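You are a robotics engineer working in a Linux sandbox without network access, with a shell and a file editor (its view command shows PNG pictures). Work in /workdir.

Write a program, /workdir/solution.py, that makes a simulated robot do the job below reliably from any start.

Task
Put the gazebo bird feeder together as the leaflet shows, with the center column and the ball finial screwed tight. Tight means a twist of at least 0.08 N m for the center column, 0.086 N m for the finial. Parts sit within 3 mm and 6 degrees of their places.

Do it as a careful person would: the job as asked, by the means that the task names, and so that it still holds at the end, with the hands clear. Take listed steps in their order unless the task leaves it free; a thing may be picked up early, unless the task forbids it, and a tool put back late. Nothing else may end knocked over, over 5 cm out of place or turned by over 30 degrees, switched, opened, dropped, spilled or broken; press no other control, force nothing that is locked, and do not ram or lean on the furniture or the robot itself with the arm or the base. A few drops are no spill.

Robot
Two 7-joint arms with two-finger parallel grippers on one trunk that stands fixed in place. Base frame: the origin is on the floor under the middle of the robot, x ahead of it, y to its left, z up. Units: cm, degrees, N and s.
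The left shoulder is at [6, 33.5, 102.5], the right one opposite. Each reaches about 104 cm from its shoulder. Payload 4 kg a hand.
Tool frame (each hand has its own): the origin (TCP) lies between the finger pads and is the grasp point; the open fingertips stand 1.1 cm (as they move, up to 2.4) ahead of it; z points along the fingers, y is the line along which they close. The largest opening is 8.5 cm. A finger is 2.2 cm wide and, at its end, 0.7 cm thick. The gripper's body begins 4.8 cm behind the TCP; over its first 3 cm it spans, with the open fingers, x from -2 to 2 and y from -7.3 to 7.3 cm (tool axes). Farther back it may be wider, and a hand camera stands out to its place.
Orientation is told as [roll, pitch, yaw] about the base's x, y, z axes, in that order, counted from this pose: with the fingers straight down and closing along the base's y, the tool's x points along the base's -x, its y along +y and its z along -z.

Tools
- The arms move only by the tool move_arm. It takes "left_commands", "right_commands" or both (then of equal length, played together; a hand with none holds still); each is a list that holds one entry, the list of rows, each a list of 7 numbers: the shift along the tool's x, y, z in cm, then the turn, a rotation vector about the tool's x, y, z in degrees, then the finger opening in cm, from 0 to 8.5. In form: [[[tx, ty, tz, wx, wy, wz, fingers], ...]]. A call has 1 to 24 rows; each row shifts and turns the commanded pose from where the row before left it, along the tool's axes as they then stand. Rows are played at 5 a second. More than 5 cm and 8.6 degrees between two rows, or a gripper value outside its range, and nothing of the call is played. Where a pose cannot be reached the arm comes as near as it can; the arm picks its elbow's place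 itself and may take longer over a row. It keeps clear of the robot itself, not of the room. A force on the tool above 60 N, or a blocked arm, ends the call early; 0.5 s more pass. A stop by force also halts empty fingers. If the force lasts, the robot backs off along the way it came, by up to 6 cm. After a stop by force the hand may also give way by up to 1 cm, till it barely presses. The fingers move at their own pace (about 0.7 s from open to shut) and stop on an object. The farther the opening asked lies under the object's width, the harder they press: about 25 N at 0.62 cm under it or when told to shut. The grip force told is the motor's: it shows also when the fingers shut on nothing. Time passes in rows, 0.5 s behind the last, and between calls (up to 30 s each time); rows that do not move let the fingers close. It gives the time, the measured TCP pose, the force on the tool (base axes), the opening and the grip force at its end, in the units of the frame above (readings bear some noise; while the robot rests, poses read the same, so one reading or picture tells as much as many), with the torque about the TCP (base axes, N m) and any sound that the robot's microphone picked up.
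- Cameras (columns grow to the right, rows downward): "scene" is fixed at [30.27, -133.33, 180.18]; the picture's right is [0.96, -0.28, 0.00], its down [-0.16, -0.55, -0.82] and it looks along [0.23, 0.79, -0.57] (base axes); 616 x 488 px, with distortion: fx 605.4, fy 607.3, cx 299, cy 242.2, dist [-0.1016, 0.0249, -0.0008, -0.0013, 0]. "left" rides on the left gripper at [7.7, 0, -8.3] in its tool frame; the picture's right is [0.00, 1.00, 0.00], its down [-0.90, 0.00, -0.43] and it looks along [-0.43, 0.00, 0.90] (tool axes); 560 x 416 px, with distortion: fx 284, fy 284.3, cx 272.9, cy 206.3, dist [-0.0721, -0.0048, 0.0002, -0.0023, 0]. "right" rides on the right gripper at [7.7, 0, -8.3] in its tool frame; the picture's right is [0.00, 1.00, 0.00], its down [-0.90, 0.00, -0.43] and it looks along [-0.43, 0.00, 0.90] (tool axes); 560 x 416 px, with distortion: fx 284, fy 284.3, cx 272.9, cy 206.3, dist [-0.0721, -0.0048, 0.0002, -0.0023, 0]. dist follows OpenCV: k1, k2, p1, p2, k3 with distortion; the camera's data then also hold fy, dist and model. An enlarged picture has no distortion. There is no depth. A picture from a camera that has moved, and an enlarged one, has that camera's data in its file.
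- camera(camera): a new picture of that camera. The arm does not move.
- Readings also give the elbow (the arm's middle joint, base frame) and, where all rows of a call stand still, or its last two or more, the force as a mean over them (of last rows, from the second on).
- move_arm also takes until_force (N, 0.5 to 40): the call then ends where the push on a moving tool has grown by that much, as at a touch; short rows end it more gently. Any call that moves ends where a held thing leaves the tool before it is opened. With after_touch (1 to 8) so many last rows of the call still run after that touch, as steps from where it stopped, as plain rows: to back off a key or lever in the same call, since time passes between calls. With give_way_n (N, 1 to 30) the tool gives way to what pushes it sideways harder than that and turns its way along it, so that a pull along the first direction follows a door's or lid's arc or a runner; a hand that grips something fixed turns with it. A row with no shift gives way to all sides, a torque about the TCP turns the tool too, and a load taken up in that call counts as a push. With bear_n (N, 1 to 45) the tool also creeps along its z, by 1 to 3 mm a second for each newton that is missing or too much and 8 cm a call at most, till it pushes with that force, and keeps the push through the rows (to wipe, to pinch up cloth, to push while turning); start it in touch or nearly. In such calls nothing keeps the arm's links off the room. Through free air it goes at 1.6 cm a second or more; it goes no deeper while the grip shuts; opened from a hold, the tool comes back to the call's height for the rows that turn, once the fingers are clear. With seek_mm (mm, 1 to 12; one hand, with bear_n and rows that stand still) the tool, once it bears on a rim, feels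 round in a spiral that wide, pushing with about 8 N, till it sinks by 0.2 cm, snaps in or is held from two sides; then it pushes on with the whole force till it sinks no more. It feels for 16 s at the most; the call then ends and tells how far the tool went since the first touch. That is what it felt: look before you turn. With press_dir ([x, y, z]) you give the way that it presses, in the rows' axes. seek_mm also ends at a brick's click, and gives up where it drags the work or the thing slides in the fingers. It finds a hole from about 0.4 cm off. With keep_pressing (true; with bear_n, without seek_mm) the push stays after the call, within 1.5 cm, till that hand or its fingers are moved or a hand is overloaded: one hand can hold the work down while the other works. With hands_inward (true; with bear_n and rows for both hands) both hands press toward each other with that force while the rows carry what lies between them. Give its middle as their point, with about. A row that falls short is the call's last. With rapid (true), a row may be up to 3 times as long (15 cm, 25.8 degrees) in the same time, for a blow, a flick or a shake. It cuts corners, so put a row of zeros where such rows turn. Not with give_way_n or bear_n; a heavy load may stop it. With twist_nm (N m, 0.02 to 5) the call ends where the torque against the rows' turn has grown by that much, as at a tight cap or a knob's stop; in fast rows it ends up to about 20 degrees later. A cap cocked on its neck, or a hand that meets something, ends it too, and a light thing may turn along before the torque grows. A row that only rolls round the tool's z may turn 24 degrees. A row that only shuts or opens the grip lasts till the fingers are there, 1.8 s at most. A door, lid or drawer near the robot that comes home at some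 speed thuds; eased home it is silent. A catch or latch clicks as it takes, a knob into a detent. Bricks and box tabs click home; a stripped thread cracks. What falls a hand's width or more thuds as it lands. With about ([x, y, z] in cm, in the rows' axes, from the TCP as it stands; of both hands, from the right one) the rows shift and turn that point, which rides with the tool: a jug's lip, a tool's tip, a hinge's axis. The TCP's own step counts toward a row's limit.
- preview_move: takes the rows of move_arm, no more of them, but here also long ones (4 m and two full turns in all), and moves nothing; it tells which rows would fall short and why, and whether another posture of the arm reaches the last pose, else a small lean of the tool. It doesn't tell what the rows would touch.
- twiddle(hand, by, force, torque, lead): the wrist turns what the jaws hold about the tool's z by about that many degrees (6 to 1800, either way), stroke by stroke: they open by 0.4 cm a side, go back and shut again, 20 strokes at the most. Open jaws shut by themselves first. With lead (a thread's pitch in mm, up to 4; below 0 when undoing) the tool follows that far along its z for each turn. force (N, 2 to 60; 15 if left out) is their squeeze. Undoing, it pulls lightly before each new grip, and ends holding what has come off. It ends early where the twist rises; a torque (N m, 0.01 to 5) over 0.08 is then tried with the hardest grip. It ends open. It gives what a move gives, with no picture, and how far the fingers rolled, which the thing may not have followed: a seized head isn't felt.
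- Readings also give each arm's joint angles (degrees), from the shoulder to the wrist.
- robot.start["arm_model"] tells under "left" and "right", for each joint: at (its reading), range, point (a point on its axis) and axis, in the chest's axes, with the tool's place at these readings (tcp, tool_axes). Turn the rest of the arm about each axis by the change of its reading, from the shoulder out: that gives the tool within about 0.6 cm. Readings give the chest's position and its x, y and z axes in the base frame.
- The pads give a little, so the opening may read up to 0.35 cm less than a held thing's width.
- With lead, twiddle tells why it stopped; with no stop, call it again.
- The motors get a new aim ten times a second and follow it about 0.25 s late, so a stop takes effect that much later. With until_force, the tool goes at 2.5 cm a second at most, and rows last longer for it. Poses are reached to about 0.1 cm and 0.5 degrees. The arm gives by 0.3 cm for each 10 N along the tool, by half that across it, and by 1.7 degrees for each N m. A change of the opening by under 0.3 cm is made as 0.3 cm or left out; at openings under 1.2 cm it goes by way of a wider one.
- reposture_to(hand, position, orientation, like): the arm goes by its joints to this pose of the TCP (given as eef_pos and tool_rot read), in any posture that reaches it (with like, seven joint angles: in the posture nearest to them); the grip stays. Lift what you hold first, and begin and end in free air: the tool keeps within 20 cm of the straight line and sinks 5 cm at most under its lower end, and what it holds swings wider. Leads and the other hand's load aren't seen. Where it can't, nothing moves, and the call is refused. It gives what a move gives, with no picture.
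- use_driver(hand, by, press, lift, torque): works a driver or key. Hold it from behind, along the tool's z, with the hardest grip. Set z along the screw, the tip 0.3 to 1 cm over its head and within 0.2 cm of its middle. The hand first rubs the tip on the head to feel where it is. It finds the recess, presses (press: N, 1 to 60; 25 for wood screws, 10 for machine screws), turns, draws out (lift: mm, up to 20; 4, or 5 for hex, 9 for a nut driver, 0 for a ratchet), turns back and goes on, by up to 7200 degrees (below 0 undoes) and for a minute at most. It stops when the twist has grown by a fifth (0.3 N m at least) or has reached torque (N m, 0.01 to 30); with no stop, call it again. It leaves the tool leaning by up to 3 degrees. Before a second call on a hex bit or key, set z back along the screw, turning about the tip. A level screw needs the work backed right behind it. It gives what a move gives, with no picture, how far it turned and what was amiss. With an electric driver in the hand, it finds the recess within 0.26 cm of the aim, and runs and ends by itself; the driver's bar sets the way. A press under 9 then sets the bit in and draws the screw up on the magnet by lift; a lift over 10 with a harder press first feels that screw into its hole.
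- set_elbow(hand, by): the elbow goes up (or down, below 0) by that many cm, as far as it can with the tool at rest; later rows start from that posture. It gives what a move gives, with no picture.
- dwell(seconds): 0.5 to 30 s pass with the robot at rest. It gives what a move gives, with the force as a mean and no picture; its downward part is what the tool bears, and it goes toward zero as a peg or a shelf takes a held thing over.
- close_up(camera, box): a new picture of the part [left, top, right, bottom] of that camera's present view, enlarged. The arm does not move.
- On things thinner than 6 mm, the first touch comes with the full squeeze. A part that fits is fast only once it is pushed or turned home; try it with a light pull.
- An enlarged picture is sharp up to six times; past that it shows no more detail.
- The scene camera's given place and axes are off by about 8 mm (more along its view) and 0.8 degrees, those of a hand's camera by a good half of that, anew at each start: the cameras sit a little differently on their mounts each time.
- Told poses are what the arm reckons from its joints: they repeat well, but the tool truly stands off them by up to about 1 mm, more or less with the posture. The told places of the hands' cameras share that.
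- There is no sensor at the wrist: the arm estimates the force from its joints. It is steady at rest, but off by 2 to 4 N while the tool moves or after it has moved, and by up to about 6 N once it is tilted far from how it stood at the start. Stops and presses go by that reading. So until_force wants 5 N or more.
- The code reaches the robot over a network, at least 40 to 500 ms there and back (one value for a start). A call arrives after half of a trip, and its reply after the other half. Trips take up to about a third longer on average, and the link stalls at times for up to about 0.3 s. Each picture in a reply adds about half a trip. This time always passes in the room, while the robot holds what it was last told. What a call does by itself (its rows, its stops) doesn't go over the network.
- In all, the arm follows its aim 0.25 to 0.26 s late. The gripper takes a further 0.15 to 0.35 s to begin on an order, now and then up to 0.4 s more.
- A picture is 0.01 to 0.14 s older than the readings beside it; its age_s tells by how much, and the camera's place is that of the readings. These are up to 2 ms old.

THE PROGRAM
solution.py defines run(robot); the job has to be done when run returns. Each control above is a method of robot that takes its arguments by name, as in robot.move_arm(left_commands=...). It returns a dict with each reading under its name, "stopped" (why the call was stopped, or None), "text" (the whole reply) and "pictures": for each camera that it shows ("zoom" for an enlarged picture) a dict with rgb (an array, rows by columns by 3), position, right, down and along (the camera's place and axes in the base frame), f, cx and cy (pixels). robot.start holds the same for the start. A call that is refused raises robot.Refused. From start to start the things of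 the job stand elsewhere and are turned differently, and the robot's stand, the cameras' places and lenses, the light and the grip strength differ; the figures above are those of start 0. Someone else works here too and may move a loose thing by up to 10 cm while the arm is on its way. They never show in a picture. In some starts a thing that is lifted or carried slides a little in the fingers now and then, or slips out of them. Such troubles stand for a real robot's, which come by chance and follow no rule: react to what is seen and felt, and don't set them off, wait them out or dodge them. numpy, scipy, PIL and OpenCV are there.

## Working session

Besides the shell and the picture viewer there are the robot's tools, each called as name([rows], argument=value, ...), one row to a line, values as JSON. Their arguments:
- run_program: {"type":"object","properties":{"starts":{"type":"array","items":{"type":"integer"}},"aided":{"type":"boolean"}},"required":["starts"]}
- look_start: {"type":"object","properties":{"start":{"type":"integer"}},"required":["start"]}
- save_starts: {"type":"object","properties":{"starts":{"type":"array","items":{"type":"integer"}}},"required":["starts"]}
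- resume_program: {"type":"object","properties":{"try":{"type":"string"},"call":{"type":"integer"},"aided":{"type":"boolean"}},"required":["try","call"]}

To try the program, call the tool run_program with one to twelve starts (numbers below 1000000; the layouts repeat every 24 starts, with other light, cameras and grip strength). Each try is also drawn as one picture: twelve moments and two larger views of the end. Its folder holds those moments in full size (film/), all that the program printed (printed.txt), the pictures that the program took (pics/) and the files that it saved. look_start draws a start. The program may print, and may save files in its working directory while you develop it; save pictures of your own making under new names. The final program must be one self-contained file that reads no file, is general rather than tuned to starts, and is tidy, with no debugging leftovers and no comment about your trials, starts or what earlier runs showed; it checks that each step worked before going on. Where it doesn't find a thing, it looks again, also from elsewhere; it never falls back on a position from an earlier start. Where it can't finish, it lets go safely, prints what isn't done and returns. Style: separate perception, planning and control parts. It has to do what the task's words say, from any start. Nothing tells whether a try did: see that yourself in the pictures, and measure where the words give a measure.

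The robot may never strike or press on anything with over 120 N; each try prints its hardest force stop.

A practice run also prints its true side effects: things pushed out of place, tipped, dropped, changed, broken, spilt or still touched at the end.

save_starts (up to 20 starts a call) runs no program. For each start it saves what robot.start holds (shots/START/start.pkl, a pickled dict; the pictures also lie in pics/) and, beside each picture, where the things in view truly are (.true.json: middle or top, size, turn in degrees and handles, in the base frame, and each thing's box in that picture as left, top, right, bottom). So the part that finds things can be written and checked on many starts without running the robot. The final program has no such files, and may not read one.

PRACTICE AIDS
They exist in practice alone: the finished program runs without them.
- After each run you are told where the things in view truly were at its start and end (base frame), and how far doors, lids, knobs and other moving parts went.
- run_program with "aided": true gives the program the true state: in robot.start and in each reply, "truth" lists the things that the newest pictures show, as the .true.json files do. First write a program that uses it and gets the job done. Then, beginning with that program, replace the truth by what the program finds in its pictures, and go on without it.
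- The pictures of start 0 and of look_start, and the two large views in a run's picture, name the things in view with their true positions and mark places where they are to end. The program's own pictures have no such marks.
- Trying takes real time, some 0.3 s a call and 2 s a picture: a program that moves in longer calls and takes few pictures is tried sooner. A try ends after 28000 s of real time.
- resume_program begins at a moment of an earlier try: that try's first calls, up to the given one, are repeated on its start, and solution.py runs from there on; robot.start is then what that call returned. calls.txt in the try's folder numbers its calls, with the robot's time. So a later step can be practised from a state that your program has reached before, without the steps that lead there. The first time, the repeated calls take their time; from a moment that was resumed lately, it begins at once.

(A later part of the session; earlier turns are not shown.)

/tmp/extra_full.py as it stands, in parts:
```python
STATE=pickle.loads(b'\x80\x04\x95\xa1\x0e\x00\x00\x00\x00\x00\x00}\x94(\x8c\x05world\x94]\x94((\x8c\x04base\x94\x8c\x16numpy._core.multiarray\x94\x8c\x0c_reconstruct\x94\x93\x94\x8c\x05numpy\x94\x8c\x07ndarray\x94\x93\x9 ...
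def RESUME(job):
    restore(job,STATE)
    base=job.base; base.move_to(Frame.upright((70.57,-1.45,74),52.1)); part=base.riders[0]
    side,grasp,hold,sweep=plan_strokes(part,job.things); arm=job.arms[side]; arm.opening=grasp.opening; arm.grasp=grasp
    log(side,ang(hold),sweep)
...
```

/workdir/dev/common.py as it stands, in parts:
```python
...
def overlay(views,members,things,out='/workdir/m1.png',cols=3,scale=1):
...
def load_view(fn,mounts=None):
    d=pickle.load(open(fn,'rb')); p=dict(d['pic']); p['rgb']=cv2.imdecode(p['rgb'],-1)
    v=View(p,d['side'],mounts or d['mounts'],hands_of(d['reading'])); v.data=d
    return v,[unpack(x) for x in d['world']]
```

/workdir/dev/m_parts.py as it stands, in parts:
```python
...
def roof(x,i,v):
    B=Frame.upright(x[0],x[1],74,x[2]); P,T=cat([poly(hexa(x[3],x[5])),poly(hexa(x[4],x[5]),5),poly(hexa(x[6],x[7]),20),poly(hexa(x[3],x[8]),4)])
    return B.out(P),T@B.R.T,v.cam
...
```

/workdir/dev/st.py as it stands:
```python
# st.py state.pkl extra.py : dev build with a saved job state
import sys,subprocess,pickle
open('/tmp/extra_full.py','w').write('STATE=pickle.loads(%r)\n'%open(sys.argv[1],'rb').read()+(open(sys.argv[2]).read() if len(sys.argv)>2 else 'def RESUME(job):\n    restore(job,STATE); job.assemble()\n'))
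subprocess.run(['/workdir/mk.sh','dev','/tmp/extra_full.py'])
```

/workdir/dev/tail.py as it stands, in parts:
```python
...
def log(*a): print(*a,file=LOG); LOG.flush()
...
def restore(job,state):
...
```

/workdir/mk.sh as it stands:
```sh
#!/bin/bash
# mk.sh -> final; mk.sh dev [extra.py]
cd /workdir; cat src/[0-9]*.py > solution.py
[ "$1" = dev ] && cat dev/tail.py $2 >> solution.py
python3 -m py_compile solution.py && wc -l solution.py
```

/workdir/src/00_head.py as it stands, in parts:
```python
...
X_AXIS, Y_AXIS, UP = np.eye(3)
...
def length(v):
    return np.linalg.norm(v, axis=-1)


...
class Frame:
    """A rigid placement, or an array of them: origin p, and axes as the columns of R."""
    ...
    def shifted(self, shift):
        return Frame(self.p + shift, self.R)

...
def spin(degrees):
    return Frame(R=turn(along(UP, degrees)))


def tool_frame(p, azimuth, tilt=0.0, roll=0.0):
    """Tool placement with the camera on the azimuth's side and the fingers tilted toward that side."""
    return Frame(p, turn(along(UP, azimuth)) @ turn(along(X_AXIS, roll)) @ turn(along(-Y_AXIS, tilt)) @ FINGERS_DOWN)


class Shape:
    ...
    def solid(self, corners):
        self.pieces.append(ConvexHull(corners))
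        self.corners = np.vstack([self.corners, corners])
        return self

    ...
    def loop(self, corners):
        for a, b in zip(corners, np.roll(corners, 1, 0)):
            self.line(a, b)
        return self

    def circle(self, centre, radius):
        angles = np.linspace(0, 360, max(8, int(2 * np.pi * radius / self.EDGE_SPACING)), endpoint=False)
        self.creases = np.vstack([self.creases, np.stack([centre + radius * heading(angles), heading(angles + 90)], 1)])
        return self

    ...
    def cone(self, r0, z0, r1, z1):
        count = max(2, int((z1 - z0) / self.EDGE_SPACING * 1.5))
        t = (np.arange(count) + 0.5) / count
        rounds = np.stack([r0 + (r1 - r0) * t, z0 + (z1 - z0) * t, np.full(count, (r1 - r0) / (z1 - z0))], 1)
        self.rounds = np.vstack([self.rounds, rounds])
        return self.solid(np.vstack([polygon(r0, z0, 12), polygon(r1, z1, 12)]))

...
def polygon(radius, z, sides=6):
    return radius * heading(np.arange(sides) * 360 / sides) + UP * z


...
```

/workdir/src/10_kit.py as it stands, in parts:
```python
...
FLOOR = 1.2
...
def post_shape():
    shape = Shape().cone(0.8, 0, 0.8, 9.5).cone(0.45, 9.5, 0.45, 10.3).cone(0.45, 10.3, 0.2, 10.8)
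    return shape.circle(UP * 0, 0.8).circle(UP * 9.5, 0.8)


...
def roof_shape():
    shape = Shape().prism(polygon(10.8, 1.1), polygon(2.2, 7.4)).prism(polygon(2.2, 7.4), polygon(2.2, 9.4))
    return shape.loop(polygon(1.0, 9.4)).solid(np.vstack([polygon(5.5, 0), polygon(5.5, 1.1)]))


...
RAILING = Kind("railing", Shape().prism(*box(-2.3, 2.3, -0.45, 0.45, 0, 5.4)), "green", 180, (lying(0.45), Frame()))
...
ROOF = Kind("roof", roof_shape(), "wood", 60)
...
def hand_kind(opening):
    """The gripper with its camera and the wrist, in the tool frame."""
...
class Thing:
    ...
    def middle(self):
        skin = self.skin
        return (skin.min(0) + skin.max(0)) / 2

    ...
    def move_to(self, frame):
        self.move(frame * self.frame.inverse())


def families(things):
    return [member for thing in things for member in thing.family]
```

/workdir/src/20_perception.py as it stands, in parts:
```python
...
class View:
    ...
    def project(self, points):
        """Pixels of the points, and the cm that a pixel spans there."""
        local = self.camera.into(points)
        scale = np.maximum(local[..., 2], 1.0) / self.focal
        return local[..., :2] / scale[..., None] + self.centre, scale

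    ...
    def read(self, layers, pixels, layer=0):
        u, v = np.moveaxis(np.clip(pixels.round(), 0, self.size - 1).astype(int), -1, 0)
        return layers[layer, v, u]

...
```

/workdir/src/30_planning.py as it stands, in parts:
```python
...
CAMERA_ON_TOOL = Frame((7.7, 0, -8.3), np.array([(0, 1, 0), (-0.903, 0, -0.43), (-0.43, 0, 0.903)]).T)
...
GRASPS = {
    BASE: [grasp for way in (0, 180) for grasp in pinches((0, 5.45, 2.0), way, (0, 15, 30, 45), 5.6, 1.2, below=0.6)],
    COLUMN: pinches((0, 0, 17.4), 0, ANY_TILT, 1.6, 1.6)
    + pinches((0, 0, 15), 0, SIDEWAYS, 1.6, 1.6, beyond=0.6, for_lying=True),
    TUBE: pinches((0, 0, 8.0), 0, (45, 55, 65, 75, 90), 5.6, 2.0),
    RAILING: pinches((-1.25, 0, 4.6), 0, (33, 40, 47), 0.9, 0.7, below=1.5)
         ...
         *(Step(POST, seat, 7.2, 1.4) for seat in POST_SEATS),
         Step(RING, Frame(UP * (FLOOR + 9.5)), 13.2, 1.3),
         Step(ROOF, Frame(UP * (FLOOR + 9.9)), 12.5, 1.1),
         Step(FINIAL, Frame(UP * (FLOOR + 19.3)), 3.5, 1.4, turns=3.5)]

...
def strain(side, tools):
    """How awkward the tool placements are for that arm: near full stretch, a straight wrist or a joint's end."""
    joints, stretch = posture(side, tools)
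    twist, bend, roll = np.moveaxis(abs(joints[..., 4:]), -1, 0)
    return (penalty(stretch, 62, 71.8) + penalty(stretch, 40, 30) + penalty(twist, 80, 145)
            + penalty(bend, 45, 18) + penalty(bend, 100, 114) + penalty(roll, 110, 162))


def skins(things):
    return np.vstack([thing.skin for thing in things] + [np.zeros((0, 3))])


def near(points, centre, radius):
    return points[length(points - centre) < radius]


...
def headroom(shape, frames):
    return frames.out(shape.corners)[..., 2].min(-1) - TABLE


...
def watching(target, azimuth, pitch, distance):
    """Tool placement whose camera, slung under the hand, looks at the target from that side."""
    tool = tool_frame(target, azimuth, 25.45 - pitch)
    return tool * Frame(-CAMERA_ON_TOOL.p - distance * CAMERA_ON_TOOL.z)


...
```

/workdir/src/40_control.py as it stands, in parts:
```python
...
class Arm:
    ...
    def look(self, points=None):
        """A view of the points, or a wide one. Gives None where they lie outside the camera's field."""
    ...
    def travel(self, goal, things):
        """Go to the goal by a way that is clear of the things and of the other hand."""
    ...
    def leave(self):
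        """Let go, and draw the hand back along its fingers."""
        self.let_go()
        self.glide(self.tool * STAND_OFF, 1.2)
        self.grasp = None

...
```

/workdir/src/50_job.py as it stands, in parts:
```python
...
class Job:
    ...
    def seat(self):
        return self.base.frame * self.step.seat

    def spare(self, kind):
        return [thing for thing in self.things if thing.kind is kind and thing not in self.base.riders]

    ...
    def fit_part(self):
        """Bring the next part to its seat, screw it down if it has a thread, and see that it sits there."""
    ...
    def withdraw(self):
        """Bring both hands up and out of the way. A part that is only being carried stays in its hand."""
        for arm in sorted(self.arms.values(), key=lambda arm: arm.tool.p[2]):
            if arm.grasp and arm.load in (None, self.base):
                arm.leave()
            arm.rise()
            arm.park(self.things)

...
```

View /workdir/runs/016_start3/film.png

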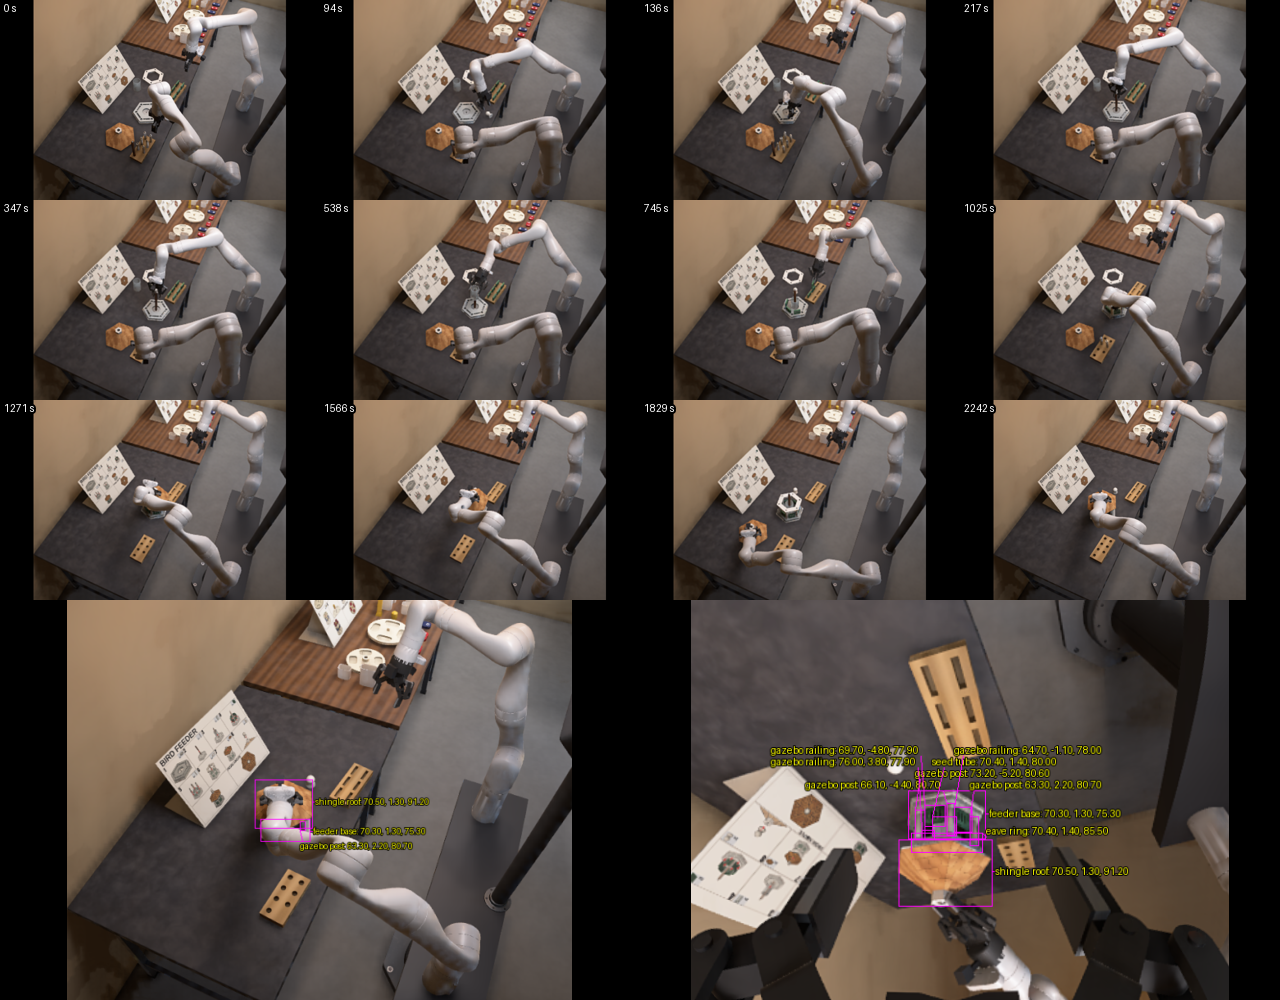

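```bash
cd /workdir
cat > /tmp/x.py <<'EOF'
def RESUME(job):
    restore(job,STATE)
    l,r=job.arms['left'],job.arms['right']; roof=job.spare(ROOF)[0]; job.part=roof
    roof.move_to(job.seat.shifted(UP*.6)); l.opening=3.0; l.grasp=GRASPS[ROOF][6]
    def tr():
        for t in DEV['truth']:
            if t['name'] in('shingle roof','eave ring','feeder base'): log(t)
    pts=skins([roof]+job.base.family)
    r.look(pts); tr()
    l.leave(); r.look(pts); tr(); l.look(near(roof.skin,roof.frame.p+UP*9,5))
    c=job.base.frame.p
    r.travel(watching(c+UP*12,-120,6,28)*Frame(),job.things) if np.isfinite(strain('right',watching(c+UP*12,-120,6,28))) else None
    for az in (30,40,20,50):
        t=tool_frame(c+UP*12,az,90-25.45-3)*spin(180); t=t*Frame(-CAMERA_ON_TOOL.p-24*CAMERA_ON_TOOL.z)
        log(az,t.p,strain('right',t),headroom(hand_kind(8.5).shape,t))
        if np.isfinite(strain('right',t)): r.travel(t,job.things); break
    r.look(pts); tr(); r.look(near(pts,c+UP*12,11)); r.look(near(pts,c+UP*21,4))
EOF
python3 dev/st.py runs/016_start3/s0610.pkl /tmp/x.py; sed -n '/^# fit_part railing | call 323/,/MISHAP/p' runs/016_start0/log.txt | cut -c1-170 | sed 's/ q \[[^]]*\]//' | grep -v "look " | head -40
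```

```text
1764 solution.py
# fit_part railing | call 323 real 666
# take left railing [ 60.04 -16.58  74.5 ] yaw 93.8 lean [-0.  0.] pick -86/40.0/0.0 place [75.47  1.93 80.69] -70/40.1/-0.0 cost 2.7 | call 323 real 666
324    r 14r [ 49.91 -37.89 110.08] -115/-24.9/-0.1 F [ 0.  1. -1.] Tz -0.1 g 1.59 0 t 667.2  
325    r 1r [ 49.93 -37.87 110.07] -115/-24.8/-0.1 F [ 0.  1. -1.] Tz -0.11 g 8.51 0 t 668.8  
326    l 24r [ 52.93  10.83 104.96] -53/2.0/0.0 F [-1.  1. -0.] Tz 0.0 g 1.55 0 t 675.6  
327    l 11r [59.8  -9.79 85.45] -86/40.2/0.0 F [-3.  0.  1.] Tz 0.24 g 1.55 0 t 678.4  
328    l set_elbow [59.77 -9.89 85.48] -86/40.2/0.1 F [-3. -0.  1.] Tz 0.18 g 1.55 0 t 679.9  [('left hand out of reach, approached as far
  track railing rack [ 57.85 -16.62  73.88] yaw 93.8 lean [-0.  0.] moved [ 0.    0.11 -0.02] [-0. -0. -0.] sup ['0.84/103'] 
330    l 9r [ 59.83 -12.76  81.99] -87/39.9/0.2 F [-4. -0.  0.] Tz 0.41 g 1.55 0 t 682.6  
331    l 4r [ 59.83 -14.04  80.6 ] -86/39.8/0.0 F [-3.  1.  0.] Tz 0.17 g 1.55 0 t 684.0  
332    l 2r [ 59.97 -14.35  80.13] -87/40.3/-0.1 F [-3.  1.  0.] Tz 0.17 g 1.55 0 t 685.0  
333    l 1r [ 59.96 -14.34  80.12] -87/40.3/-0.1 F [-3.  1.  0.] Tz 0.18 g 0.89 24 t 686.2  
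334    l 7r [ 59.96 -14.39  83.64] -87/40.3/-0.1 F [-4.  1. -0.] Tz 0.39 g 0.89 26 t 688.2  
335    l 9r [ 51.61  -2.14 100.59] -85/40.3/-0.2 F [-3. -0. -0.] Tz 0.2 g 0.89 25 t 691.7  
336    l 9r [70.62  7.05 97.36] -77/40.2/0.1 F [-3.  0.  0.] Tz 0.31 g 0.89 25 t 694.2  
337    l 6r [75.47  1.9  87.2 ] -70/39.9/-0.0 F [-4.  1.  0.] Tz 0.19 g 0.89 25 t 696.0  
# insert | call 337 real 695
  track base [70.25 -2.14 73.85] yaw 49.8 lean [-0.   0.1] moved [-0.07  0.02 -0.02] [ 0.  -0.   0.1] sup ['0.90/460', '0.87/854'] ERR [ 0.05 -0.04 -0.15] yaw -0.2 trueti
  track railing [76.25 -0.18 81.53] yaw 110.2 lean [-0.1 -0.3] moved [ 0.05 -0.12 -0.02] [-0.1 -0.2 -0. ] sup ['1.00/20', '0.71/45'] ERR [ 0.05  0.01 -0.17] yaw 0.2 truet
340    l 2r [75.32  2.16 86.57] -71/40.2/-0.3 F [-2.  1.  1.] Tz 0.15 g 0.89 24 t 698.0  
341    l 8r [75.35  2.12 82.87] -71/40.2/-0.3 F [-3.  1.  0.] Tz 0.14 g 0.89 25 t 700.2  
  track base [70.26 -2.18 73.83] yaw 49.8 lean [-0.   0.1] moved [ 0.01 -0.04 -0.02] [ 0. -0. -0.] sup ['0.89/496', '0.86/844'] ERR [ 0.06 -0.08 -0.17] yaw -0.2 truetilt 
  track railing [76.24  0.25 77.15] yaw 111.3 lean [-1.6 -2.7] moved [ 0.14  0.25 -0.06] [ 2.8 -1.7  1.5] sup ['0.96/25', '0.80/45'] ERR [ 0.06  0.12 -0.16] yaw 2.3 truet
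344    l 5r [75.46  2.09 82.68] -72/42.1/-2.4 F [-3.  2.  1.] Tz 0.24 g 0.89 25 t 702.7  
345    l 5r [75.4   2.09 82.31] -72/42.1/-2.4 F [-3.  0.  0.] Tz 0.27 g 0.89 25 t 704.3  
346    l 13r [75.41  2.07 82.06] -72/42.1/-2.4 F [-3.  1.  1.] Tz 0.24 g 0.89 25 t 706.1 stopped in row 6 (left hand): FORCE 
347    l 5r [75.41  2.05 82.82] -72/42.1/-2.4 F [-3. -2. -0.] Tz 0.25 g 0.89 25 t 707.7  
  track base [70.25 -2.17 73.81] yaw 49.8 lean [-0.   0.1] moved [-0.    0.01 -0.02] [ 0. -0. -0.] sup ['0.87/485', '0.88/844'] ERR [ 0.05 -0.07 -0.19] yaw -0.2 truetilt 
  track railing [76.12 -0.1  77.21] yaw 109.9 lean [-0.3 -0.2] moved [ 0.   -0.    0.05] [ 0.1 -0.  -0. ] sup ['1.00/25', '0.78/45'] ERR [ 0.1   0.09 -0.19] yaw 1.9 truet
350    l 1r [75.42  2.07 82.43] -72/42.3/-3.3 F [-3. -2.  0.] Tz 0.34 g 0.89 25 t 709.5  
351    l 5r [75.47  2.2  82.27] -72/42.3/-3.2 F [-4. -1.  2.] Tz 0.35 g 0.89 25 t 711.1  
352    l 13r [75.58  2.26 81.89] -72/42.4/-3.0 F [-3.  0.  3.] Tz 0.34 g 0.89 25 t 713.2 stopped in row 7 (left hand): FORCE 
353    l 5r [75.5   2.12 82.65] -72/42.5/-3.0 F [-3. -2.  2.] Tz 0.28 g 0.89 25 t 714.8  
  track base [70.26 -2.19 73.8 ] yaw 49.8 lean [-0.   0.1] moved [ 0.01 -0.01 -0.  ] [ 0. -0.  0.] sup ['0.87/488', '0.88/835'] ERR [ 0.06 -0.09 -0.2 ] yaw -0.2 truetilt 
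  track railing [76.16 -0.05 77.02] yaw 109.9 lean [ 0.1 -0.1] moved [ 0.    0.03 -0.03] [ 0.3 -0.   0. ] sup ['0.96/27', '0.76/45'] ERR [ 0.07  0.15 -0.18] yaw 1.9 truet
356    l 1r [75.5   2.12 82.63] -72/42.5/-3.0 F [-3. -2.  2.] Tz 0.27 g 0.89 25 t 716.5  
357    l 5r [75.6   2.11 82.23] -72/42.5/-3.0 F [-3. -1.  2.] Tz 0.36 g 0.89 25 t 718.1  
358    l 13r [75.62  2.13 81.95] -72/42.9/-3.0 F [-3. -1.  3.] Tz 0.37 g 0.89 24 t 719.9 stopped in row 6 (left hand): FORCE 
359    l 5r [75.59  2.15 82.75] -72/42.8/-3.0 F [-4. -1.  0.] Tz 0.33 g 0.89 25 t 721.5  
  track base [70.26 -2.2  73.8 ] yaw 49.8 lean [-0.   0.1] moved [ 0.   -0.01 -0.  ] [ 0. -0. -0.] sup ['0.88/485', '0.88/844'] ERR [ 0.06 -0.1  -0.2 ] yaw -0.2 truetilt 
```

resume_program(try="016_start3", call=631, aided=true)

```text
start 3: the program ran to its end; ended at 1244 s after 9 calls; force stops 0; side effects: none; picture: runs/017_start3/film.png
truly, at the start (base frame, cm): feeder base middle [68.1, 0.2, 75.3], turned -94.0 degrees; gazebo post middle [56.6, 29.1, 80.0], turned -96.0 degrees; gazebo post middle [56.1, 24.8, 80.0], turned -96.0 degrees; gazebo post middle [55.7, 20.4, 80.0], turned -96.0 degrees; shingle roof middle [76.4, 24.5, 78.7], turned 2.0 degrees; gazebo post middle [60.8, 28.7, 80.0], turned -96.0 degrees; gazebo post middle [60.3, 24.3, 80.0], turned -96.0 degrees; gazebo post middle [59.9, 20.0, 80.0], turned -96.0 degrees; eave ring middle [77.8, -33.6, 74.7], turned 161.0 degrees; seed tube middle [84.0, -17.6, 78.8], turned -40.0 degrees; gazebo railing middle [54.1, -18.6, 77.3], turned -98.0 degrees; gazebo railing middle [53.2, -24.7, 77.3], turned -98.0 degrees; gazebo railing middle [52.2, -30.8, 77.3], turned -98.0 degrees; gazebo railing middle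 [58.4, -19.2, 77.3], turned -98.0 degrees; gazebo railing middle [57.5, -25.3, 77.3], turned -98.0 degrees; gazebo railing middle [56.6, -31.5, 77.3], turned -98.0 degrees
truly, at the end (base frame, cm): feeder base middle [64.3, -6.3, 75.3], turned 97.0 degrees; gazebo post middle [57.7, -3.5, 80.6], turned -113.0 degrees; gazebo post middle [58.5, -10.6, 80.6], turned -143.0 degrees; gazebo post middle [70.1, -1.9, 80.6], turned -68.0 degrees; shingle roof middle [64.4, -6.2, 90.1], turned -23.0 degrees; gazebo post middle [63.4, 0.9, 80.6], turned -83.0 degrees; gazebo post middle [65.1, -13.4, 80.6], turned -113.0 degrees; gazebo post middle [70.9, -9.1, 80.6], turned -99.0 degrees; eave ring middle [64.4, -6.2, 85.5], turned -143.0 degrees; seed tube middle [64.3, -6.2, 80.0], turned -4.0 degrees; gazebo railing middle [70.5, -5.6, 77.9], turned -83.0 degrees; gazebo railing middle [60.6, -1.3, 77.9], turned 37.0 degrees; gazebo railing middle [58.2, -7.0, 77.9], turned -83.0 degrees; gazebo railing middle [68.1, -11.3, 77.9], turned -144.0 degrees; gazebo railing middle [61.8, -12.0, 77.9], turned 157.0 degrees; gazebo railing middle [66.7, -0.5, 77.9], turned 157.0 degrees
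```

```bash
cd /workdir; cut -c1-250 runs/017_start3/log.txt; RAW=1 COLS=3 python3 dev/ov.py 017_start3 1 4 5 7 8 9
```

```text
1    look r 796.9
{'name': 'feeder base', 'centre': [64.3, -6.3, 75.3], 'size': [20.0, 17.3, 2.6], 'yaw': 97.0, 'tilt': 0, 'foot_top_z': [74.0, 76.6]}
{'name': 'shingle roof', 'centre': [64.4, -6.2, 90.1], 'size': [21.4, 18.5, 9.4], 'yaw': -23.0, 'tilt': 0, 'foot_top_z': [85.4, 94.9]}
{'name': 'eave ring', 'centre': [64.4, -6.2, 85.5], 'size': [17.6, 15.2, 1.4], 'yaw': -143.0, 'tilt': 0, 'foot_top_z': [84.8, 86.2]}
2    l 1r [64.36 -4.89 95.47] -83/45.1/-0.5 F [ 3.  1. -0.] Tz -0.52 g 5.47 0 q [  6  48 -21  70 -35  49  86] t 1237.0  
3    l 8r [ 63.87   0.06 100.43] -83/45.2/-0.8 F [4. 1. 0.] Tz -0.61 g 5.47 0 q [  0  43 -21  71 -34  56  86] t 1239.2  
4    look r 796.9
{'name': 'feeder base', 'centre': [64.3, -6.3, 75.3], 'size': [20.0, 17.3, 2.6], 'yaw': 97.0, 'tilt': 0, 'foot_top_z': [74.0, 76.6]}
{'name': 'shingle roof', 'centre': [64.4, -6.2, 90.1], 'size': [21.4, 18.5, 9.4], 'yaw': -23.0, 'tilt': 0, 'foot_top_z': [85.4, 94.8]}
{'name': 'eave ring', 'centre': [64.4, -6.2, 85.5], 'size': [17.6, 15.2, 1.4], 'yaw': -143.0, 'tilt': 0, 'foot_top_z': [84.8, 86.2]}
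5    look l 1034.1
30 [ 53.09 -12.82  89.98] inf 10.813807574364816
40 [ 54.39 -14.68  89.98] inf 10.813807574364816
20 [ 52.13 -10.77  89.98] inf 10.813807574364816
50 [ 55.99 -16.28  89.98] 2.4745676091930493 10.813807574364816
6    r 11r [ 56.03 -16.42  90.  ] -130/-61.5/-0.1 F [ 0.  1. -0.] Tz 0.17 g 3.87 0 q [  -6   38    3  129 -115   57  -14] t 1243.2  
7    look r 333.5
{'name': 'feeder base', 'centre': [64.3, -6.3, 75.3], 'size': [20.0, 17.3, 2.6], 'yaw': 97.0, 'tilt': 0, 'foot_top_z': [74.0, 76.6]}
{'name': 'shingle roof', 'centre': [64.4, -6.2, 90.1], 'size': [21.4, 18.5, 9.4], 'yaw': -23.0, 'tilt': 0, 'foot_top_z': [85.4, 94.8]}
{'name': 'eave ring', 'centre': [64.4, -6.2, 85.5], 'size': [17.6, 15.2, 1.4], 'yaw': -143.0, 'tilt': 0, 'foot_top_z': [84.8, 86.2]}
8    look r 410.5
9    look r 1567.9
end real 1072
```

View /workdir/m1.png

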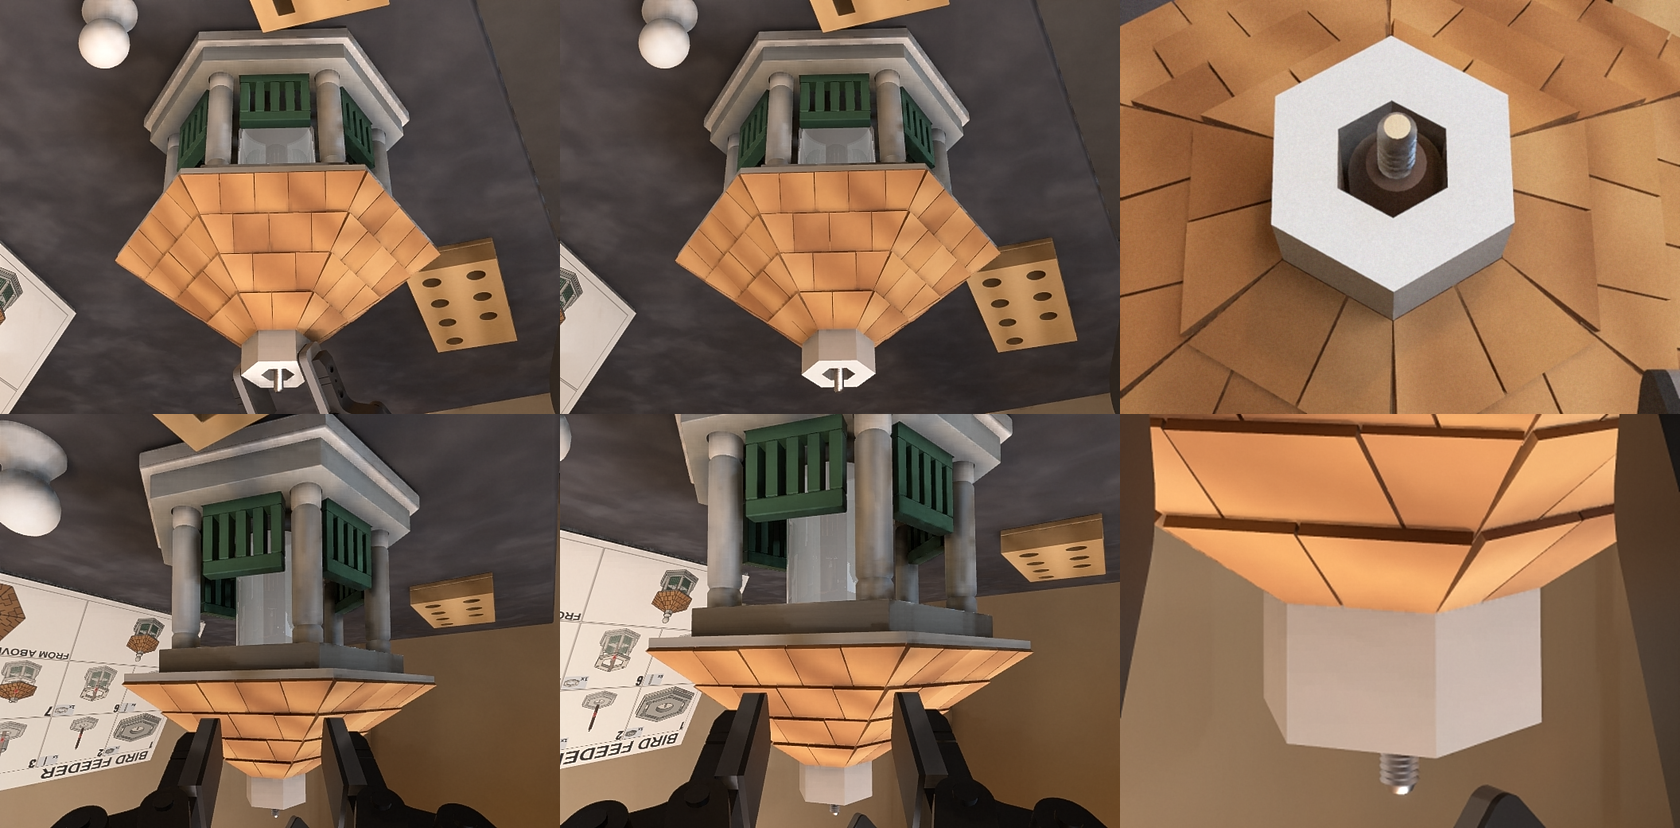

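```bash
cd /workdir
python3 - <<'EOF'
p='src/10_kit.py'; s=open(p).read()
s=s.replace("cone(0.8, 0, 0.8, 9.5).cone(0.45, 9.5, 0.45, 10.3)","cone(0.8, 0, 0.8, 9.6).cone(0.45, 9.6, 0.45, 10.3)").replace("circle(UP * 9.5, 0.8)","circle(UP * 9.6, 0.8)")
s=s.replace("""    return shape.loop(polygon(1.0, 9.4)).solid(np.vstack([polygon(5.5, 0), polygon(5.5, 1.1)]))""","""    shape.solid(np.vstack([polygon(10.7, 0.8), polygon(10.7, 1.1)])).solid(np.vstack([polygon(5.5, 0), polygon(5.5, 0.8)]))
    return shape.loop(polygon(1.0, 9.4))""")
open(p,'w').write(s)
p='src/30_planning.py'; s=open(p).read()
s=s.replace("(FLOOR + 9.5)), 13.2, 1.3)","(FLOOR + 9.6)), 13.1, 1.2)").replace("(FLOOR + 9.9)), 12.5, 1.1)","(FLOOR + 10.2)), 12.5, 0.9)").replace("(FLOOR + 19.3)), 3.5, 1.4,","(FLOOR + 19.6)), 3.3, 1.2,")
open(p,'w').write(s)
EOF
cat > /tmp/x.py <<'EOF'
def RESUME(job):
    restore(job,STATE)
    l,r=job.arms['left'],job.arms['right']; roof=job.spare(ROOF)[0]; job.part=roof; job.origin=roof.frame
    roof.move_to(job.seat.shifted(UP*.1)); l.opening=3.0; l.grasp=GRASPS[ROOF][6]; r.opening=8.5
    l.leave()
    job.fit_part()
    job.fit_part()
    job.withdraw()
EOF
python3 dev/st.py runs/016_start3/s0610.pkl /tmp/x.py;  sed -n '/^# fit_part railing | call 323/,/MISHAP/p' runs/016_start0/log.txt | grep "track railing \[" | cut -c16-200
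```

```text
1756 solution.py
 [76.25 -0.18 81.53] yaw 110.2 lean [-0.1 -0.3] moved [ 0.05 -0.12 -0.02] [-0.1 -0.2 -0. ] sup ['1.00/20', '0.71/45'] ERR [ 0.05  0.01 -0.17] yaw 0.2 truetilt 1
 [76.24  0.25 77.15] yaw 111.3 lean [-1.6 -2.7] moved [ 0.14  0.25 -0.06] [ 2.8 -1.7  1.5] sup ['0.96/25', '0.80/45'] ERR [ 0.06  0.12 -0.16] yaw 2.3 truetilt 0
 [76.12 -0.1  77.21] yaw 109.9 lean [-0.3 -0.2] moved [ 0.   -0.    0.05] [ 0.1 -0.  -0. ] sup ['1.00/25', '0.78/45'] ERR [ 0.1   0.09 -0.19] yaw 1.9 truetilt 3
 [76.16 -0.05 77.02] yaw 109.9 lean [ 0.1 -0.1] moved [ 0.    0.03 -0.03] [ 0.3 -0.   0. ] sup ['0.96/27', '0.76/45'] ERR [ 0.07  0.15 -0.18] yaw 1.9 truetilt 3
 [76.27 -0.02 77.15] yaw 109.8 lean [-0.1 -0. ] moved [0.01 0.02 0.01] [ 0.2 -0.2  0. ] sup ['1.00/27', '0.80/45'] ERR [ 0.06  0.08 -0.15] yaw 1.8 truetilt 4
 [76.05 -0.05 77.15] yaw 109.8 lean [-0.1 -0.1] moved [ 0.    0.01 -0.01] [0.1 0.1 0. ] sup ['0.96/27', '0.80/45'] ERR [ 0.15  0.14 -0.15] yaw 1.8 truetilt 4
 [76.1  -0.01 77.1 ] yaw 109.8 lean [-0.  -0.1] moved [0.01 0.01 0.01] [-0.  -0.1  0.1] sup ['0.96/27', '0.78/45'] ERR [ 0.1   0.09 -0.2 ] yaw 1.8 truetilt 3
 [76.08 -0.09 77.07] yaw 109.8 lean [ 0.  -0.1] moved [-0.01  0.01  0.  ] [ 0.   0.1 -0. ] sup ['0.96/27', '0.80/45'] ERR [ 0.08  0.1  -0.23] yaw 1.8 truetilt 4
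 [76.23 -0.   77.12] yaw 109.8 lean [-0.  -0.1] moved [0.01 0.   0.03] [ 0.  -0.1 -0. ] sup ['0.96/27', '0.78/45'] ERR [ 0.12  0.09 -0.18] yaw 1.8 truetilt 3
 [76.1   0.06 77.11] yaw 109.7 lean [0.1 0.5] moved [-0.01  0.01 -0.  ] [-0.   0.1  0. ] sup ['1.00/27', '0.80/45'] ERR [ 0.1   0.08 -0.19] yaw 1.7 truetilt 4
 [75.98 -0.06 77.15] yaw 109.7 lean [ 0.1 -0. ] moved [-0.02 -0.01 -0.02] [ 0.1  0.2 -0. ] sup ['0.96/27', '0.71/45'] ERR [ 0.08  0.13 -0.15] yaw 1.7 truetilt 4
 [75.94 -0.14 77.16] yaw 109.8 lean [ 0.2 -0.3] moved [0.02 0.   0.02] [0.2 0.  0. ] sup ['0.93/27', '0.73/45'] ERR [ 0.15  0.14 -0.14] yaw 1.8 truetilt 4
 [76.16 -0.23 77.19] yaw 109.7 lean [-0.2 -0.1] moved [-0.01  0.01  0.02] [ 0.   0.1 -0. ] sup ['0.93/27', '0.78/45'] ERR [ 0.15  0.16 -0.21] yaw 1.7 truetilt 3
```

resume_program(try="016_start3", call=631, aided=true)

```text
start 3: the program ran to its end; ended at 1384 s after 71 calls; force stops 0; side effects: feeder finial is still touched; picture: runs/018_start3/film.png
truly, at the start (base frame, cm): feeder base middle [68.1, 0.2, 75.3], turned -94.0 degrees; gazebo post middle [56.6, 29.1, 80.0], turned -96.0 degrees; gazebo post middle [56.1, 24.8, 80.0], turned -96.0 degrees; gazebo post middle [55.7, 20.4, 80.0], turned -96.0 degrees; shingle roof middle [76.4, 24.5, 78.7], turned 2.0 degrees; gazebo post middle [60.8, 28.7, 80.0], turned -96.0 degrees; gazebo post middle [60.3, 24.3, 80.0], turned -96.0 degrees; gazebo post middle [59.9, 20.0, 80.0], turned -96.0 degrees; eave ring middle [77.8, -33.6, 74.7], turned 161.0 degrees; seed tube middle [84.0, -17.6, 78.8], turned -40.0 degrees; gazebo railing middle [54.1, -18.6, 77.3], turned -98.0 degrees; gazebo railing middle [53.2, -24.7, 77.3], turned -98.0 degrees;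 gazebo railing middle [52.2, -30.8, 77.3], turned -98.0 degrees; gazebo railing middle [58.4, -19.2, 77.3], turned -98.0 degrees; gazebo railing middle [57.5, -25.3, 77.3], turned -98.0 degrees; gazebo railing middle [56.6, -31.5, 77.3], turned -98.0 degrees
truly, at the end (base frame, cm): feeder base middle [64.5, -5.8, 75.4], turned 94.0 degrees; gazebo post middle [58.0, -2.6, 80.7], turned -116.0 degrees; gazebo post middle [58.5, -9.8, 80.7], turned -146.0 degrees; gazebo post middle [70.5, -1.7, 80.6], turned -71.0 degrees; shingle roof middle [64.6, -5.7, 90.2], turned -26.0 degrees; gazebo post middle [64.0, 1.4, 80.6], turned -86.0 degrees; gazebo post middle [71.0, -8.9, 80.7], turned -102.0 degrees; eave ring middle [64.6, -5.7, 85.6], turned -146.0 degrees; seed tube middle [64.5, -5.8, 80.1], turned -7.0 degrees; gazebo railing middle [70.7, -5.4, 77.9], turned -87.0 degrees; gazebo railing middle [61.0, -0.6, 77.9], turned 33.0 degrees; gazebo railing middle [58.3, -6.2, 78.0], turned -86.0 degrees; gazebo railing middle [68.0, -11.0, 78.0], turned -147.0 degrees; gazebo railing middle [61.7, -11.4, 78.0], turned 153.0 degrees; gazebo railing middle [67.2, -0.2, 77.9], turned 154.0 degrees; center column middle [64.6, -5.7, 85.6], turned -176.0 degrees
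.py", line 1613, in fit_part
    self.screw()
    ~~~~~~~~~~^^
  File "solution.py", line 1715, in g
    out=f(self,*a,**k)
  File "solution.py", line 1557, in screw
    arm.wind(axis, hold, sweep, 360 * turns)
    ~~~~~~~~^^^^^^^^^^^^^^^^^^^^^^^^^^^^^^^^
  File "solution.py", line 1315, in wind
    raise Mishap("a stroke of the screwing failed")
<run_path>.Mishap: a stroke of the screwing failed
```

```bash
cd /workdir; cut -c1-220 runs/018_start3/log.txt | sed 's/ q \[[^]]*\]//' | grep -v "look " | sed -n '1,/Traceback/p'
```

```text
1    l 1r [64.34 -4.89 95.46] -83/45.1/-0.5 F [ 4.  0. -0.] Tz -0.52 g 5.47 0 t 1236.8  
2    l 8r [ 63.87   0.13 100.37] -83/45.1/-0.5 F [ 5.  0. -1.] Tz -0.81 g 5.47 0 t 1239.0  
# fit_part roof | call 2 real 15
# inspect | call 2 real 15
  track base [64.34 -6.22 73.9 ] yaw -23.4 lean [0. 0.] moved [-0.01  0.1  -0.01] [ 0.  -0.  -0.4] sup ['0.71/14', '0.85/601'] ERR [ 0.04  0.08 -0.1 ] yaw -0.4 truetilt 0
  track roof [64.36 -6.24 85.47] yaw -23.3 lean [0.  0.4] moved [ 0.01 -0.03  0.07] [-0.3 -0.   0.1] sup ['0.99/244', '0.71/290'] ERR [-0.04 -0.01  0.07] yaw -0.3 truetilt 0
  INSPECT roof [0.022, -0.02, 0.174] [-0.3 -0.1  0.1]
# fit_part finial | call 4 real 19
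# take right finial [ 70.   -19.99  74.  ] yaw 0.0 lean [-0. -0.] pick 75/30.0/0.0 place [64.04 -6.92 99.16] 67/29.9/0.0 cost 0.4 | call 4 real 19
5    l 9r [ 64.63   4.24 106.02] -34/31.8/-0.4 F [2. 1. 1.] Tz -0.2 g 5.47 0 t 1243.4  
6    l 22r [ 49.96  37.94 110.1 ] 115/-24.9/0.1 F [ 3.  2. -0.] Tz -0.3 g 5.47 0 t 1248.3  
7    l 1r [ 49.96  37.93 110.1 ] 115/-24.9/0.1 F [3. 2. 0.] Tz -0.3 g 8.51 0 t 1249.5  
8    l set_elbow [ 49.95  37.93 110.08] 115/-24.9/0.1 F [1. 4. 2.] Tz -0.22 g 8.51 0 t 1251.0  [('left hand out of reach, approached as far as the arm can', 'row 1')]
9    r 14r [ 62.56 -35.98 106.35] -26/4.6/-0.2 F [ 0.  2. -0.] Tz 0.16 g 4.83 0 t 1255.5  
10    r 15r [ 68.89 -24.03  84.52] 75/30.3/-0.1 F [-1.  0.  2.] Tz 0.16 g 4.83 0 t 1259.0  
11    r set_elbow [ 68.88 -24.03  84.57] 75/30.3/-0.1 F [-1.  0.  0.] Tz 0.08 g 4.83 0 t 1260.5  [('right hand out of reach, approached as far as the arm can', 'row 1')]
  track finial [ 70.14 -20.08  73.99] yaw -0.0 lean [0. 0.] moved [ 0.14 -0.09 -0.01] [-0.  0. -0.] sup ['0.98/63'] 
13    r 9r [ 69.59 -22.07  80.57] 75/30.3/-0.1 F [-0.  2.  2.] Tz 0.03 g 4.83 0 t 1263.3  
14    r 4r [ 69.84 -21.11  79.04] 75/29.8/-0.1 F [-1.  0. -0.] Tz -0.01 g 4.83 0 t 1264.7  
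15    r 2r [ 69.97 -20.82  78.4 ] 75/29.8/-0.1 F [-1. -0.  1.] Tz 0.07 g 4.8 0 t 1265.6  
16    r 1r [ 69.98 -20.83  78.45] 75/29.8/-0.2 F [-0. -0.  1.] Tz 0.11 g 3.07 28 t 1267.0  
17    r 7r [ 69.95 -20.83  81.94] 75/29.8/-0.2 F [-1.  2. -1.] Tz 0.01 g 3.07 29 t 1269.0  
18    r 5r [ 69.08 -24.22  87.98] 75/29.8/-0.2 F [-0.  0. -1.] Tz 0.11 g 3.07 28 t 1271.0  
19    r 7r [ 71.81 -17.26 102.61] 69/29.6/0.1 F [ 0.  0. -1.] Tz 0.03 g 3.07 28 t 1273.0  
20    r 6r [ 64.1   -6.9  102.55] 67/30.0/0.2 F [-0.  0.  0.] Tz 0.07 g 3.07 29 t 1274.8  
# insert | call 20 real 48
  track base [64.37 -6.23 73.98] yaw -23.1 lean [0.  0.1] moved [ 0.03 -0.01  0.08] [-0.   0.   0.3] sup ['0.99/185', '0.71/936'] ERR [ 0.08  0.07 -0.02] yaw -0.1 truetilt 0
  track finial [64.44 -6.21 98.06] yaw -8.3 lean [0.5 0.2] moved [ 0.05 -0.03 -0.04] [-0.5  0.2 -0. ] sup ['0.95/37', '0.66/56'] 
23    r 6r [ 63.97  -6.9  100.97] 66/30.4/-0.2 F [-1.  1.  2.] Tz 0.02 g 3.07 28 t 1277.6  
24    r 5r [ 64.01  -6.87 100.68] 66/30.4/-0.2 F [-2.  1.  1.] Tz 0.04 g 3.07 29 t 1279.2  
25    r 12r [ 64.03  -6.93 100.21] 66/30.3/-0.2 F [-2.  1.  2.] Tz -0.02 g 3.07 28 t 1281.2 stopped in row 7 (right hand): FORCE 
26    r 5r [ 64.03  -6.86 101.2 ] 66/30.4/-0.2 F [-0.  1. -2.] Tz 0.08 g 3.07 28 t 1282.8  
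  track base [64.4  -6.23 74.02] yaw -23.1 lean [0.  0.1] moved [0.02 0.01 0.04] [-0.  0.  0.] sup ['0.99/186', '0.70/936'] ERR [0.1  0.07 0.02] yaw -0.1 truetilt 0
  track finial [64.44 -6.16 96.76] yaw -8.8 lean [-0.  -0.1] moved [ 0.03 -0.01  0.05] [ 0.1 -0.  -0. ] sup ['0.97/37', '0.64/56'] 
29    r 1r [ 64.05  -6.95 100.97] 66/30.4/-0.2 F [ 0.  0. -1.] Tz 0.16 g 3.07 28 t 1284.8  
30    r 5r [ 63.97  -6.91 100.73] 66/30.4/-0.2 F [0. 1. 1.] Tz 0.13 g 3.07 28 t 1286.3  
31    r 12r [64.01 -6.93 99.76] 66/30.4/-0.2 F [-1. -0.  2.] Tz 0.06 g 3.07 29 t 1288.6 stopped in row 8 (right hand): FORCE 
32    r 1r [64.01 -6.93 99.77] 66/30.4/-0.2 F [-0. -0.  2.] Tz 0.07 g 4.83 0 t 1289.8  
33    r 8r [ 62.56 -10.13 105.84] 66/30.4/-0.2 F [-0.  1. -1.] Tz 0.02 g 4.83 0 t 1292.0  
# screw | call 33 real 76
34    l set_elbow [ 49.95  37.93 110.06] 115/-24.9/0.1 F [2. 1. 2.] Tz -0.21 g 8.51 0 t 1293.0  [('left hand out of reach, approached as far as the arm can', 'row 1')]
35    r 15r [ 60.67  -4.07 105.83] -30/30.2/-0.2 F [-0.  1.  1.] Tz 0.02 g 4.83 0 t 1296.5  
36    r set_elbow [ 60.67  -4.09 105.79] -30/30.2/-0.3 F [ 0.  1. -0.] Tz 0.01 g 4.83 0 t 1298.0  [('right hand out of reach, approached as far as the arm can', 'row 1')]
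# inspect | call 36 real 80
  track base [64.35 -6.25 74.05] yaw -23.2 lean [0.  0.1] moved [-0.05 -0.02  0.03] [-0.   0.  -0.1] sup ['0.98/235', '0.69/913'] ERR [0.05 0.05 0.05] yaw -0.2 truetilt 0
  track finial [64.34 -6.27 95.31] yaw -23.2 lean [0.1 0.4] moved [-0.02 -0.04 -0.04] [-0.4  0.   0. ] sup ['0.86/63', '0.71/65'] 
  INSPECT finial [-0.004, -0.05, 0.464] [-0.4 -0.1  0. ]
39    r 10r [ 62.63  -5.27 101.74] -30/29.8/0.0 F [-1.  0.  1.] Tz 0.12 g 4.83 0 t 1301.8  
40    r 4r [ 63.41  -5.66 100.09] -30/29.8/0.0 F [-2.  1.  1.] Tz 0.12 g 4.83 0 t 1303.2  
41    r 2r [63.65 -5.88 99.64] -30/30.5/0.1 F [-1.  2.  1.] Tz -0.02 g 4.83 0 t 1304.2  
42    r 16r [64.38 -6.94 99.88] 90/30.0/-0.5 F [-0.  2. -1.] Tz 0.25 g 4.83 0 t 1307.9  
43    r 1r [64.33 -7.03 99.96] 90/29.9/-0.3 F [-3.  1.  0.] Tz 0.2 g 3.07 28 t 1309.8  
44    r 16r [63.62 -5.85 99.88] -30/30.5/-0.1 F [ 0. -2.  3.] Tz -0.19 g 3.07 29 t 1313.6  
45    r 1r [63.68 -5.73 99.76] -30/30.1/0.2 F [1. 0. 1.] Tz -0.13 g 4.83 0 t 1314.8  
46    r 16r [ 64.44  -6.87 100.04] 90/29.9/-0.6 F [-0. -2.  1.] Tz 0.11 g 4.83 0 t 1319.3  
47    r 1r [ 64.32  -6.84 100.02] 90/29.8/-0.5 F [-3. -2.  1.] Tz 0.05 g 3.04 28 t 1320.7  
48    r 16r [63.76 -5.85 99.96] -30/30.4/-0.2 F [-1. -3.  1.] Tz -0.17 g 3.04 28 t 1324.5  
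49    r 1r [63.82 -5.67 99.97] -30/30.0/0.1 F [ 0. -1. -0.] Tz -0.02 g 4.8 0 t 1325.6  
50    r 16r [ 64.46  -6.85 100.26] 90/29.9/-0.4 F [-2.  1. -1.] Tz -0.02 g 4.8 0 t 1329.4  
51    r 1r [ 64.37  -6.83 100.25] 90/29.9/-0.3 F [-3.  1. -1.] Tz 0.09 g 3.07 29 t 1330.6  
52    r 16r [ 63.81  -5.89 100.17] -30/30.4/-0.3 F [-1. -4.  1.] Tz 0.04 g 3.07 29 t 1334.4  
53    r 1r [ 63.81  -5.68 100.07] -30/30.0/0.1 F [ 0. -0. -0.] Tz 0.05 g 4.83 0 t 1335.5  
54    r 16r [ 64.57  -6.85 100.36] 90/29.9/-0.6 F [-1.  1.  2.] Tz 0.1 g 4.83 0 t 1339.3  
55    r 1r [ 64.44  -6.82 100.37] 90/29.8/-0.5 F [-3. -0.  2.] Tz 0.12 g 3.07 29 t 1341.2  
56    r 16r [ 63.78  -5.85 100.25] -30/30.6/-0.3 F [-4. -4.  1.] Tz 0.17 g 3.07 28 t 1345.0  
57    r 1r [ 63.77  -5.87 100.25] -30/30.6/-0.3 F [-0. -1. -1.] Tz 0.19 g 4.83 0 t 1346.6  
58    r 16r [ 64.62  -6.85 100.54] 90/29.9/-0.4 F [-1.  1.  0.] Tz 0.0 g 4.83 0 t 1350.3  
59    r 1r [ 64.48  -6.76 100.56] 90/29.9/-0.3 F [-2.  1.  1.] Tz 0.23 g 3.04 29 t 1352.1  
60    r 16r [ 63.85  -5.84 100.46] -30/30.5/-0.3 F [-2. -4.  2.] Tz 0.09 g 3.04 29 t 1355.9  
61    r 1r [ 63.93  -5.85 100.43] -30/30.5/-0.3 F [ 0. -0. -1.] Tz 0.1 g 4.83 0 t 1357.5  
62    r 16r [ 64.67  -6.8  100.67] 90/30.2/-0.3 F [-2.  2.  0.] Tz -0.03 g 4.83 0 t 1361.3  
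63    r 1r [ 64.48  -6.85 101.01] 90/30.1/-0.4 F [-6. -1.  4.] Tz -0.02 g 2.91 26 t 1362.6  
64    r 16r [ 63.87  -5.71 101.01] -30/30.2/-0.1 F [-5. -4.  7.] Tz 0.25 g 2.88 20 t 1366.3  
65    r 1r [ 63.73  -5.7  101.01] -30/30.1/-0.1 F [0. 0. 1.] Tz 0.16 g 4.83 0 t 1368.6  
66    r 16r [ 64.61  -6.71 100.81] 90/29.8/-0.4 F [-0. -0.  0.] Tz 0.14 g 4.83 0 t 1372.4  
67    r 1r [ 64.6   -6.71 100.85] 90/29.8/-0.1 F [-4. -1.  2.] Tz 0.03 g 3.07 28 t 1373.8  
68    r 16r [ 63.95  -5.5  100.74] -30/30.4/-0.3 F [-3. -0.  2.] Tz 0.01 g 3.07 29 t 1377.5  
69    r 1r [ 63.99  -5.54 100.66] -30/30.3/0.2 F [ 0. -0.  1.] Tz -0.01 g 4.83 0 t 1378.7  
70    r 16r [ 64.74  -6.71 101.03] 90/29.9/-0.5 F [-1.  2.  0.] Tz 0.13 g 4.83 0 t 1382.5  
71    r 1r [ 64.62  -6.83 101.55] 90/29.9/-0.3 F [-6. -1.  7.] Tz 0.05 g 2.0 19 t 1383.9  
!!! MISHAP a stroke of the screwing failed
Traceback (most recent call last):
```

```bash
cd /workdir
python3 - <<'EOF'
exec(open('/workdir/dev/common.py').read())
ims=[]
for run,n in (('016_start0',342),('016_start0',343),('016_start0',329),('016_start0',338)):
    v,w=load_view(f'/workdir/runs/{run}/v{n:04d}.pkl'); F=families(w)
    part=min([t for t in F if t.kind is RAILING],key=lambda t:length(t.middle-v.hands[0].frame.p))
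    overlay([v],[part],F,'/tmp/o.png',scale=4); im=Image.open('/tmp/o.png'); c=v.project(part.middle[None])[0][0]*4
    ims.append(im.crop((c[0]-300,c[1]-300,c[0]+300,c[1]+300)))
o=Image.new('RGB',(1200,1200))
for i,m in enumerate(ims): o.paste(m,(i%2*600,i//2*600))
o.save('m1.png')
EOF
```

```text
(no output)
```

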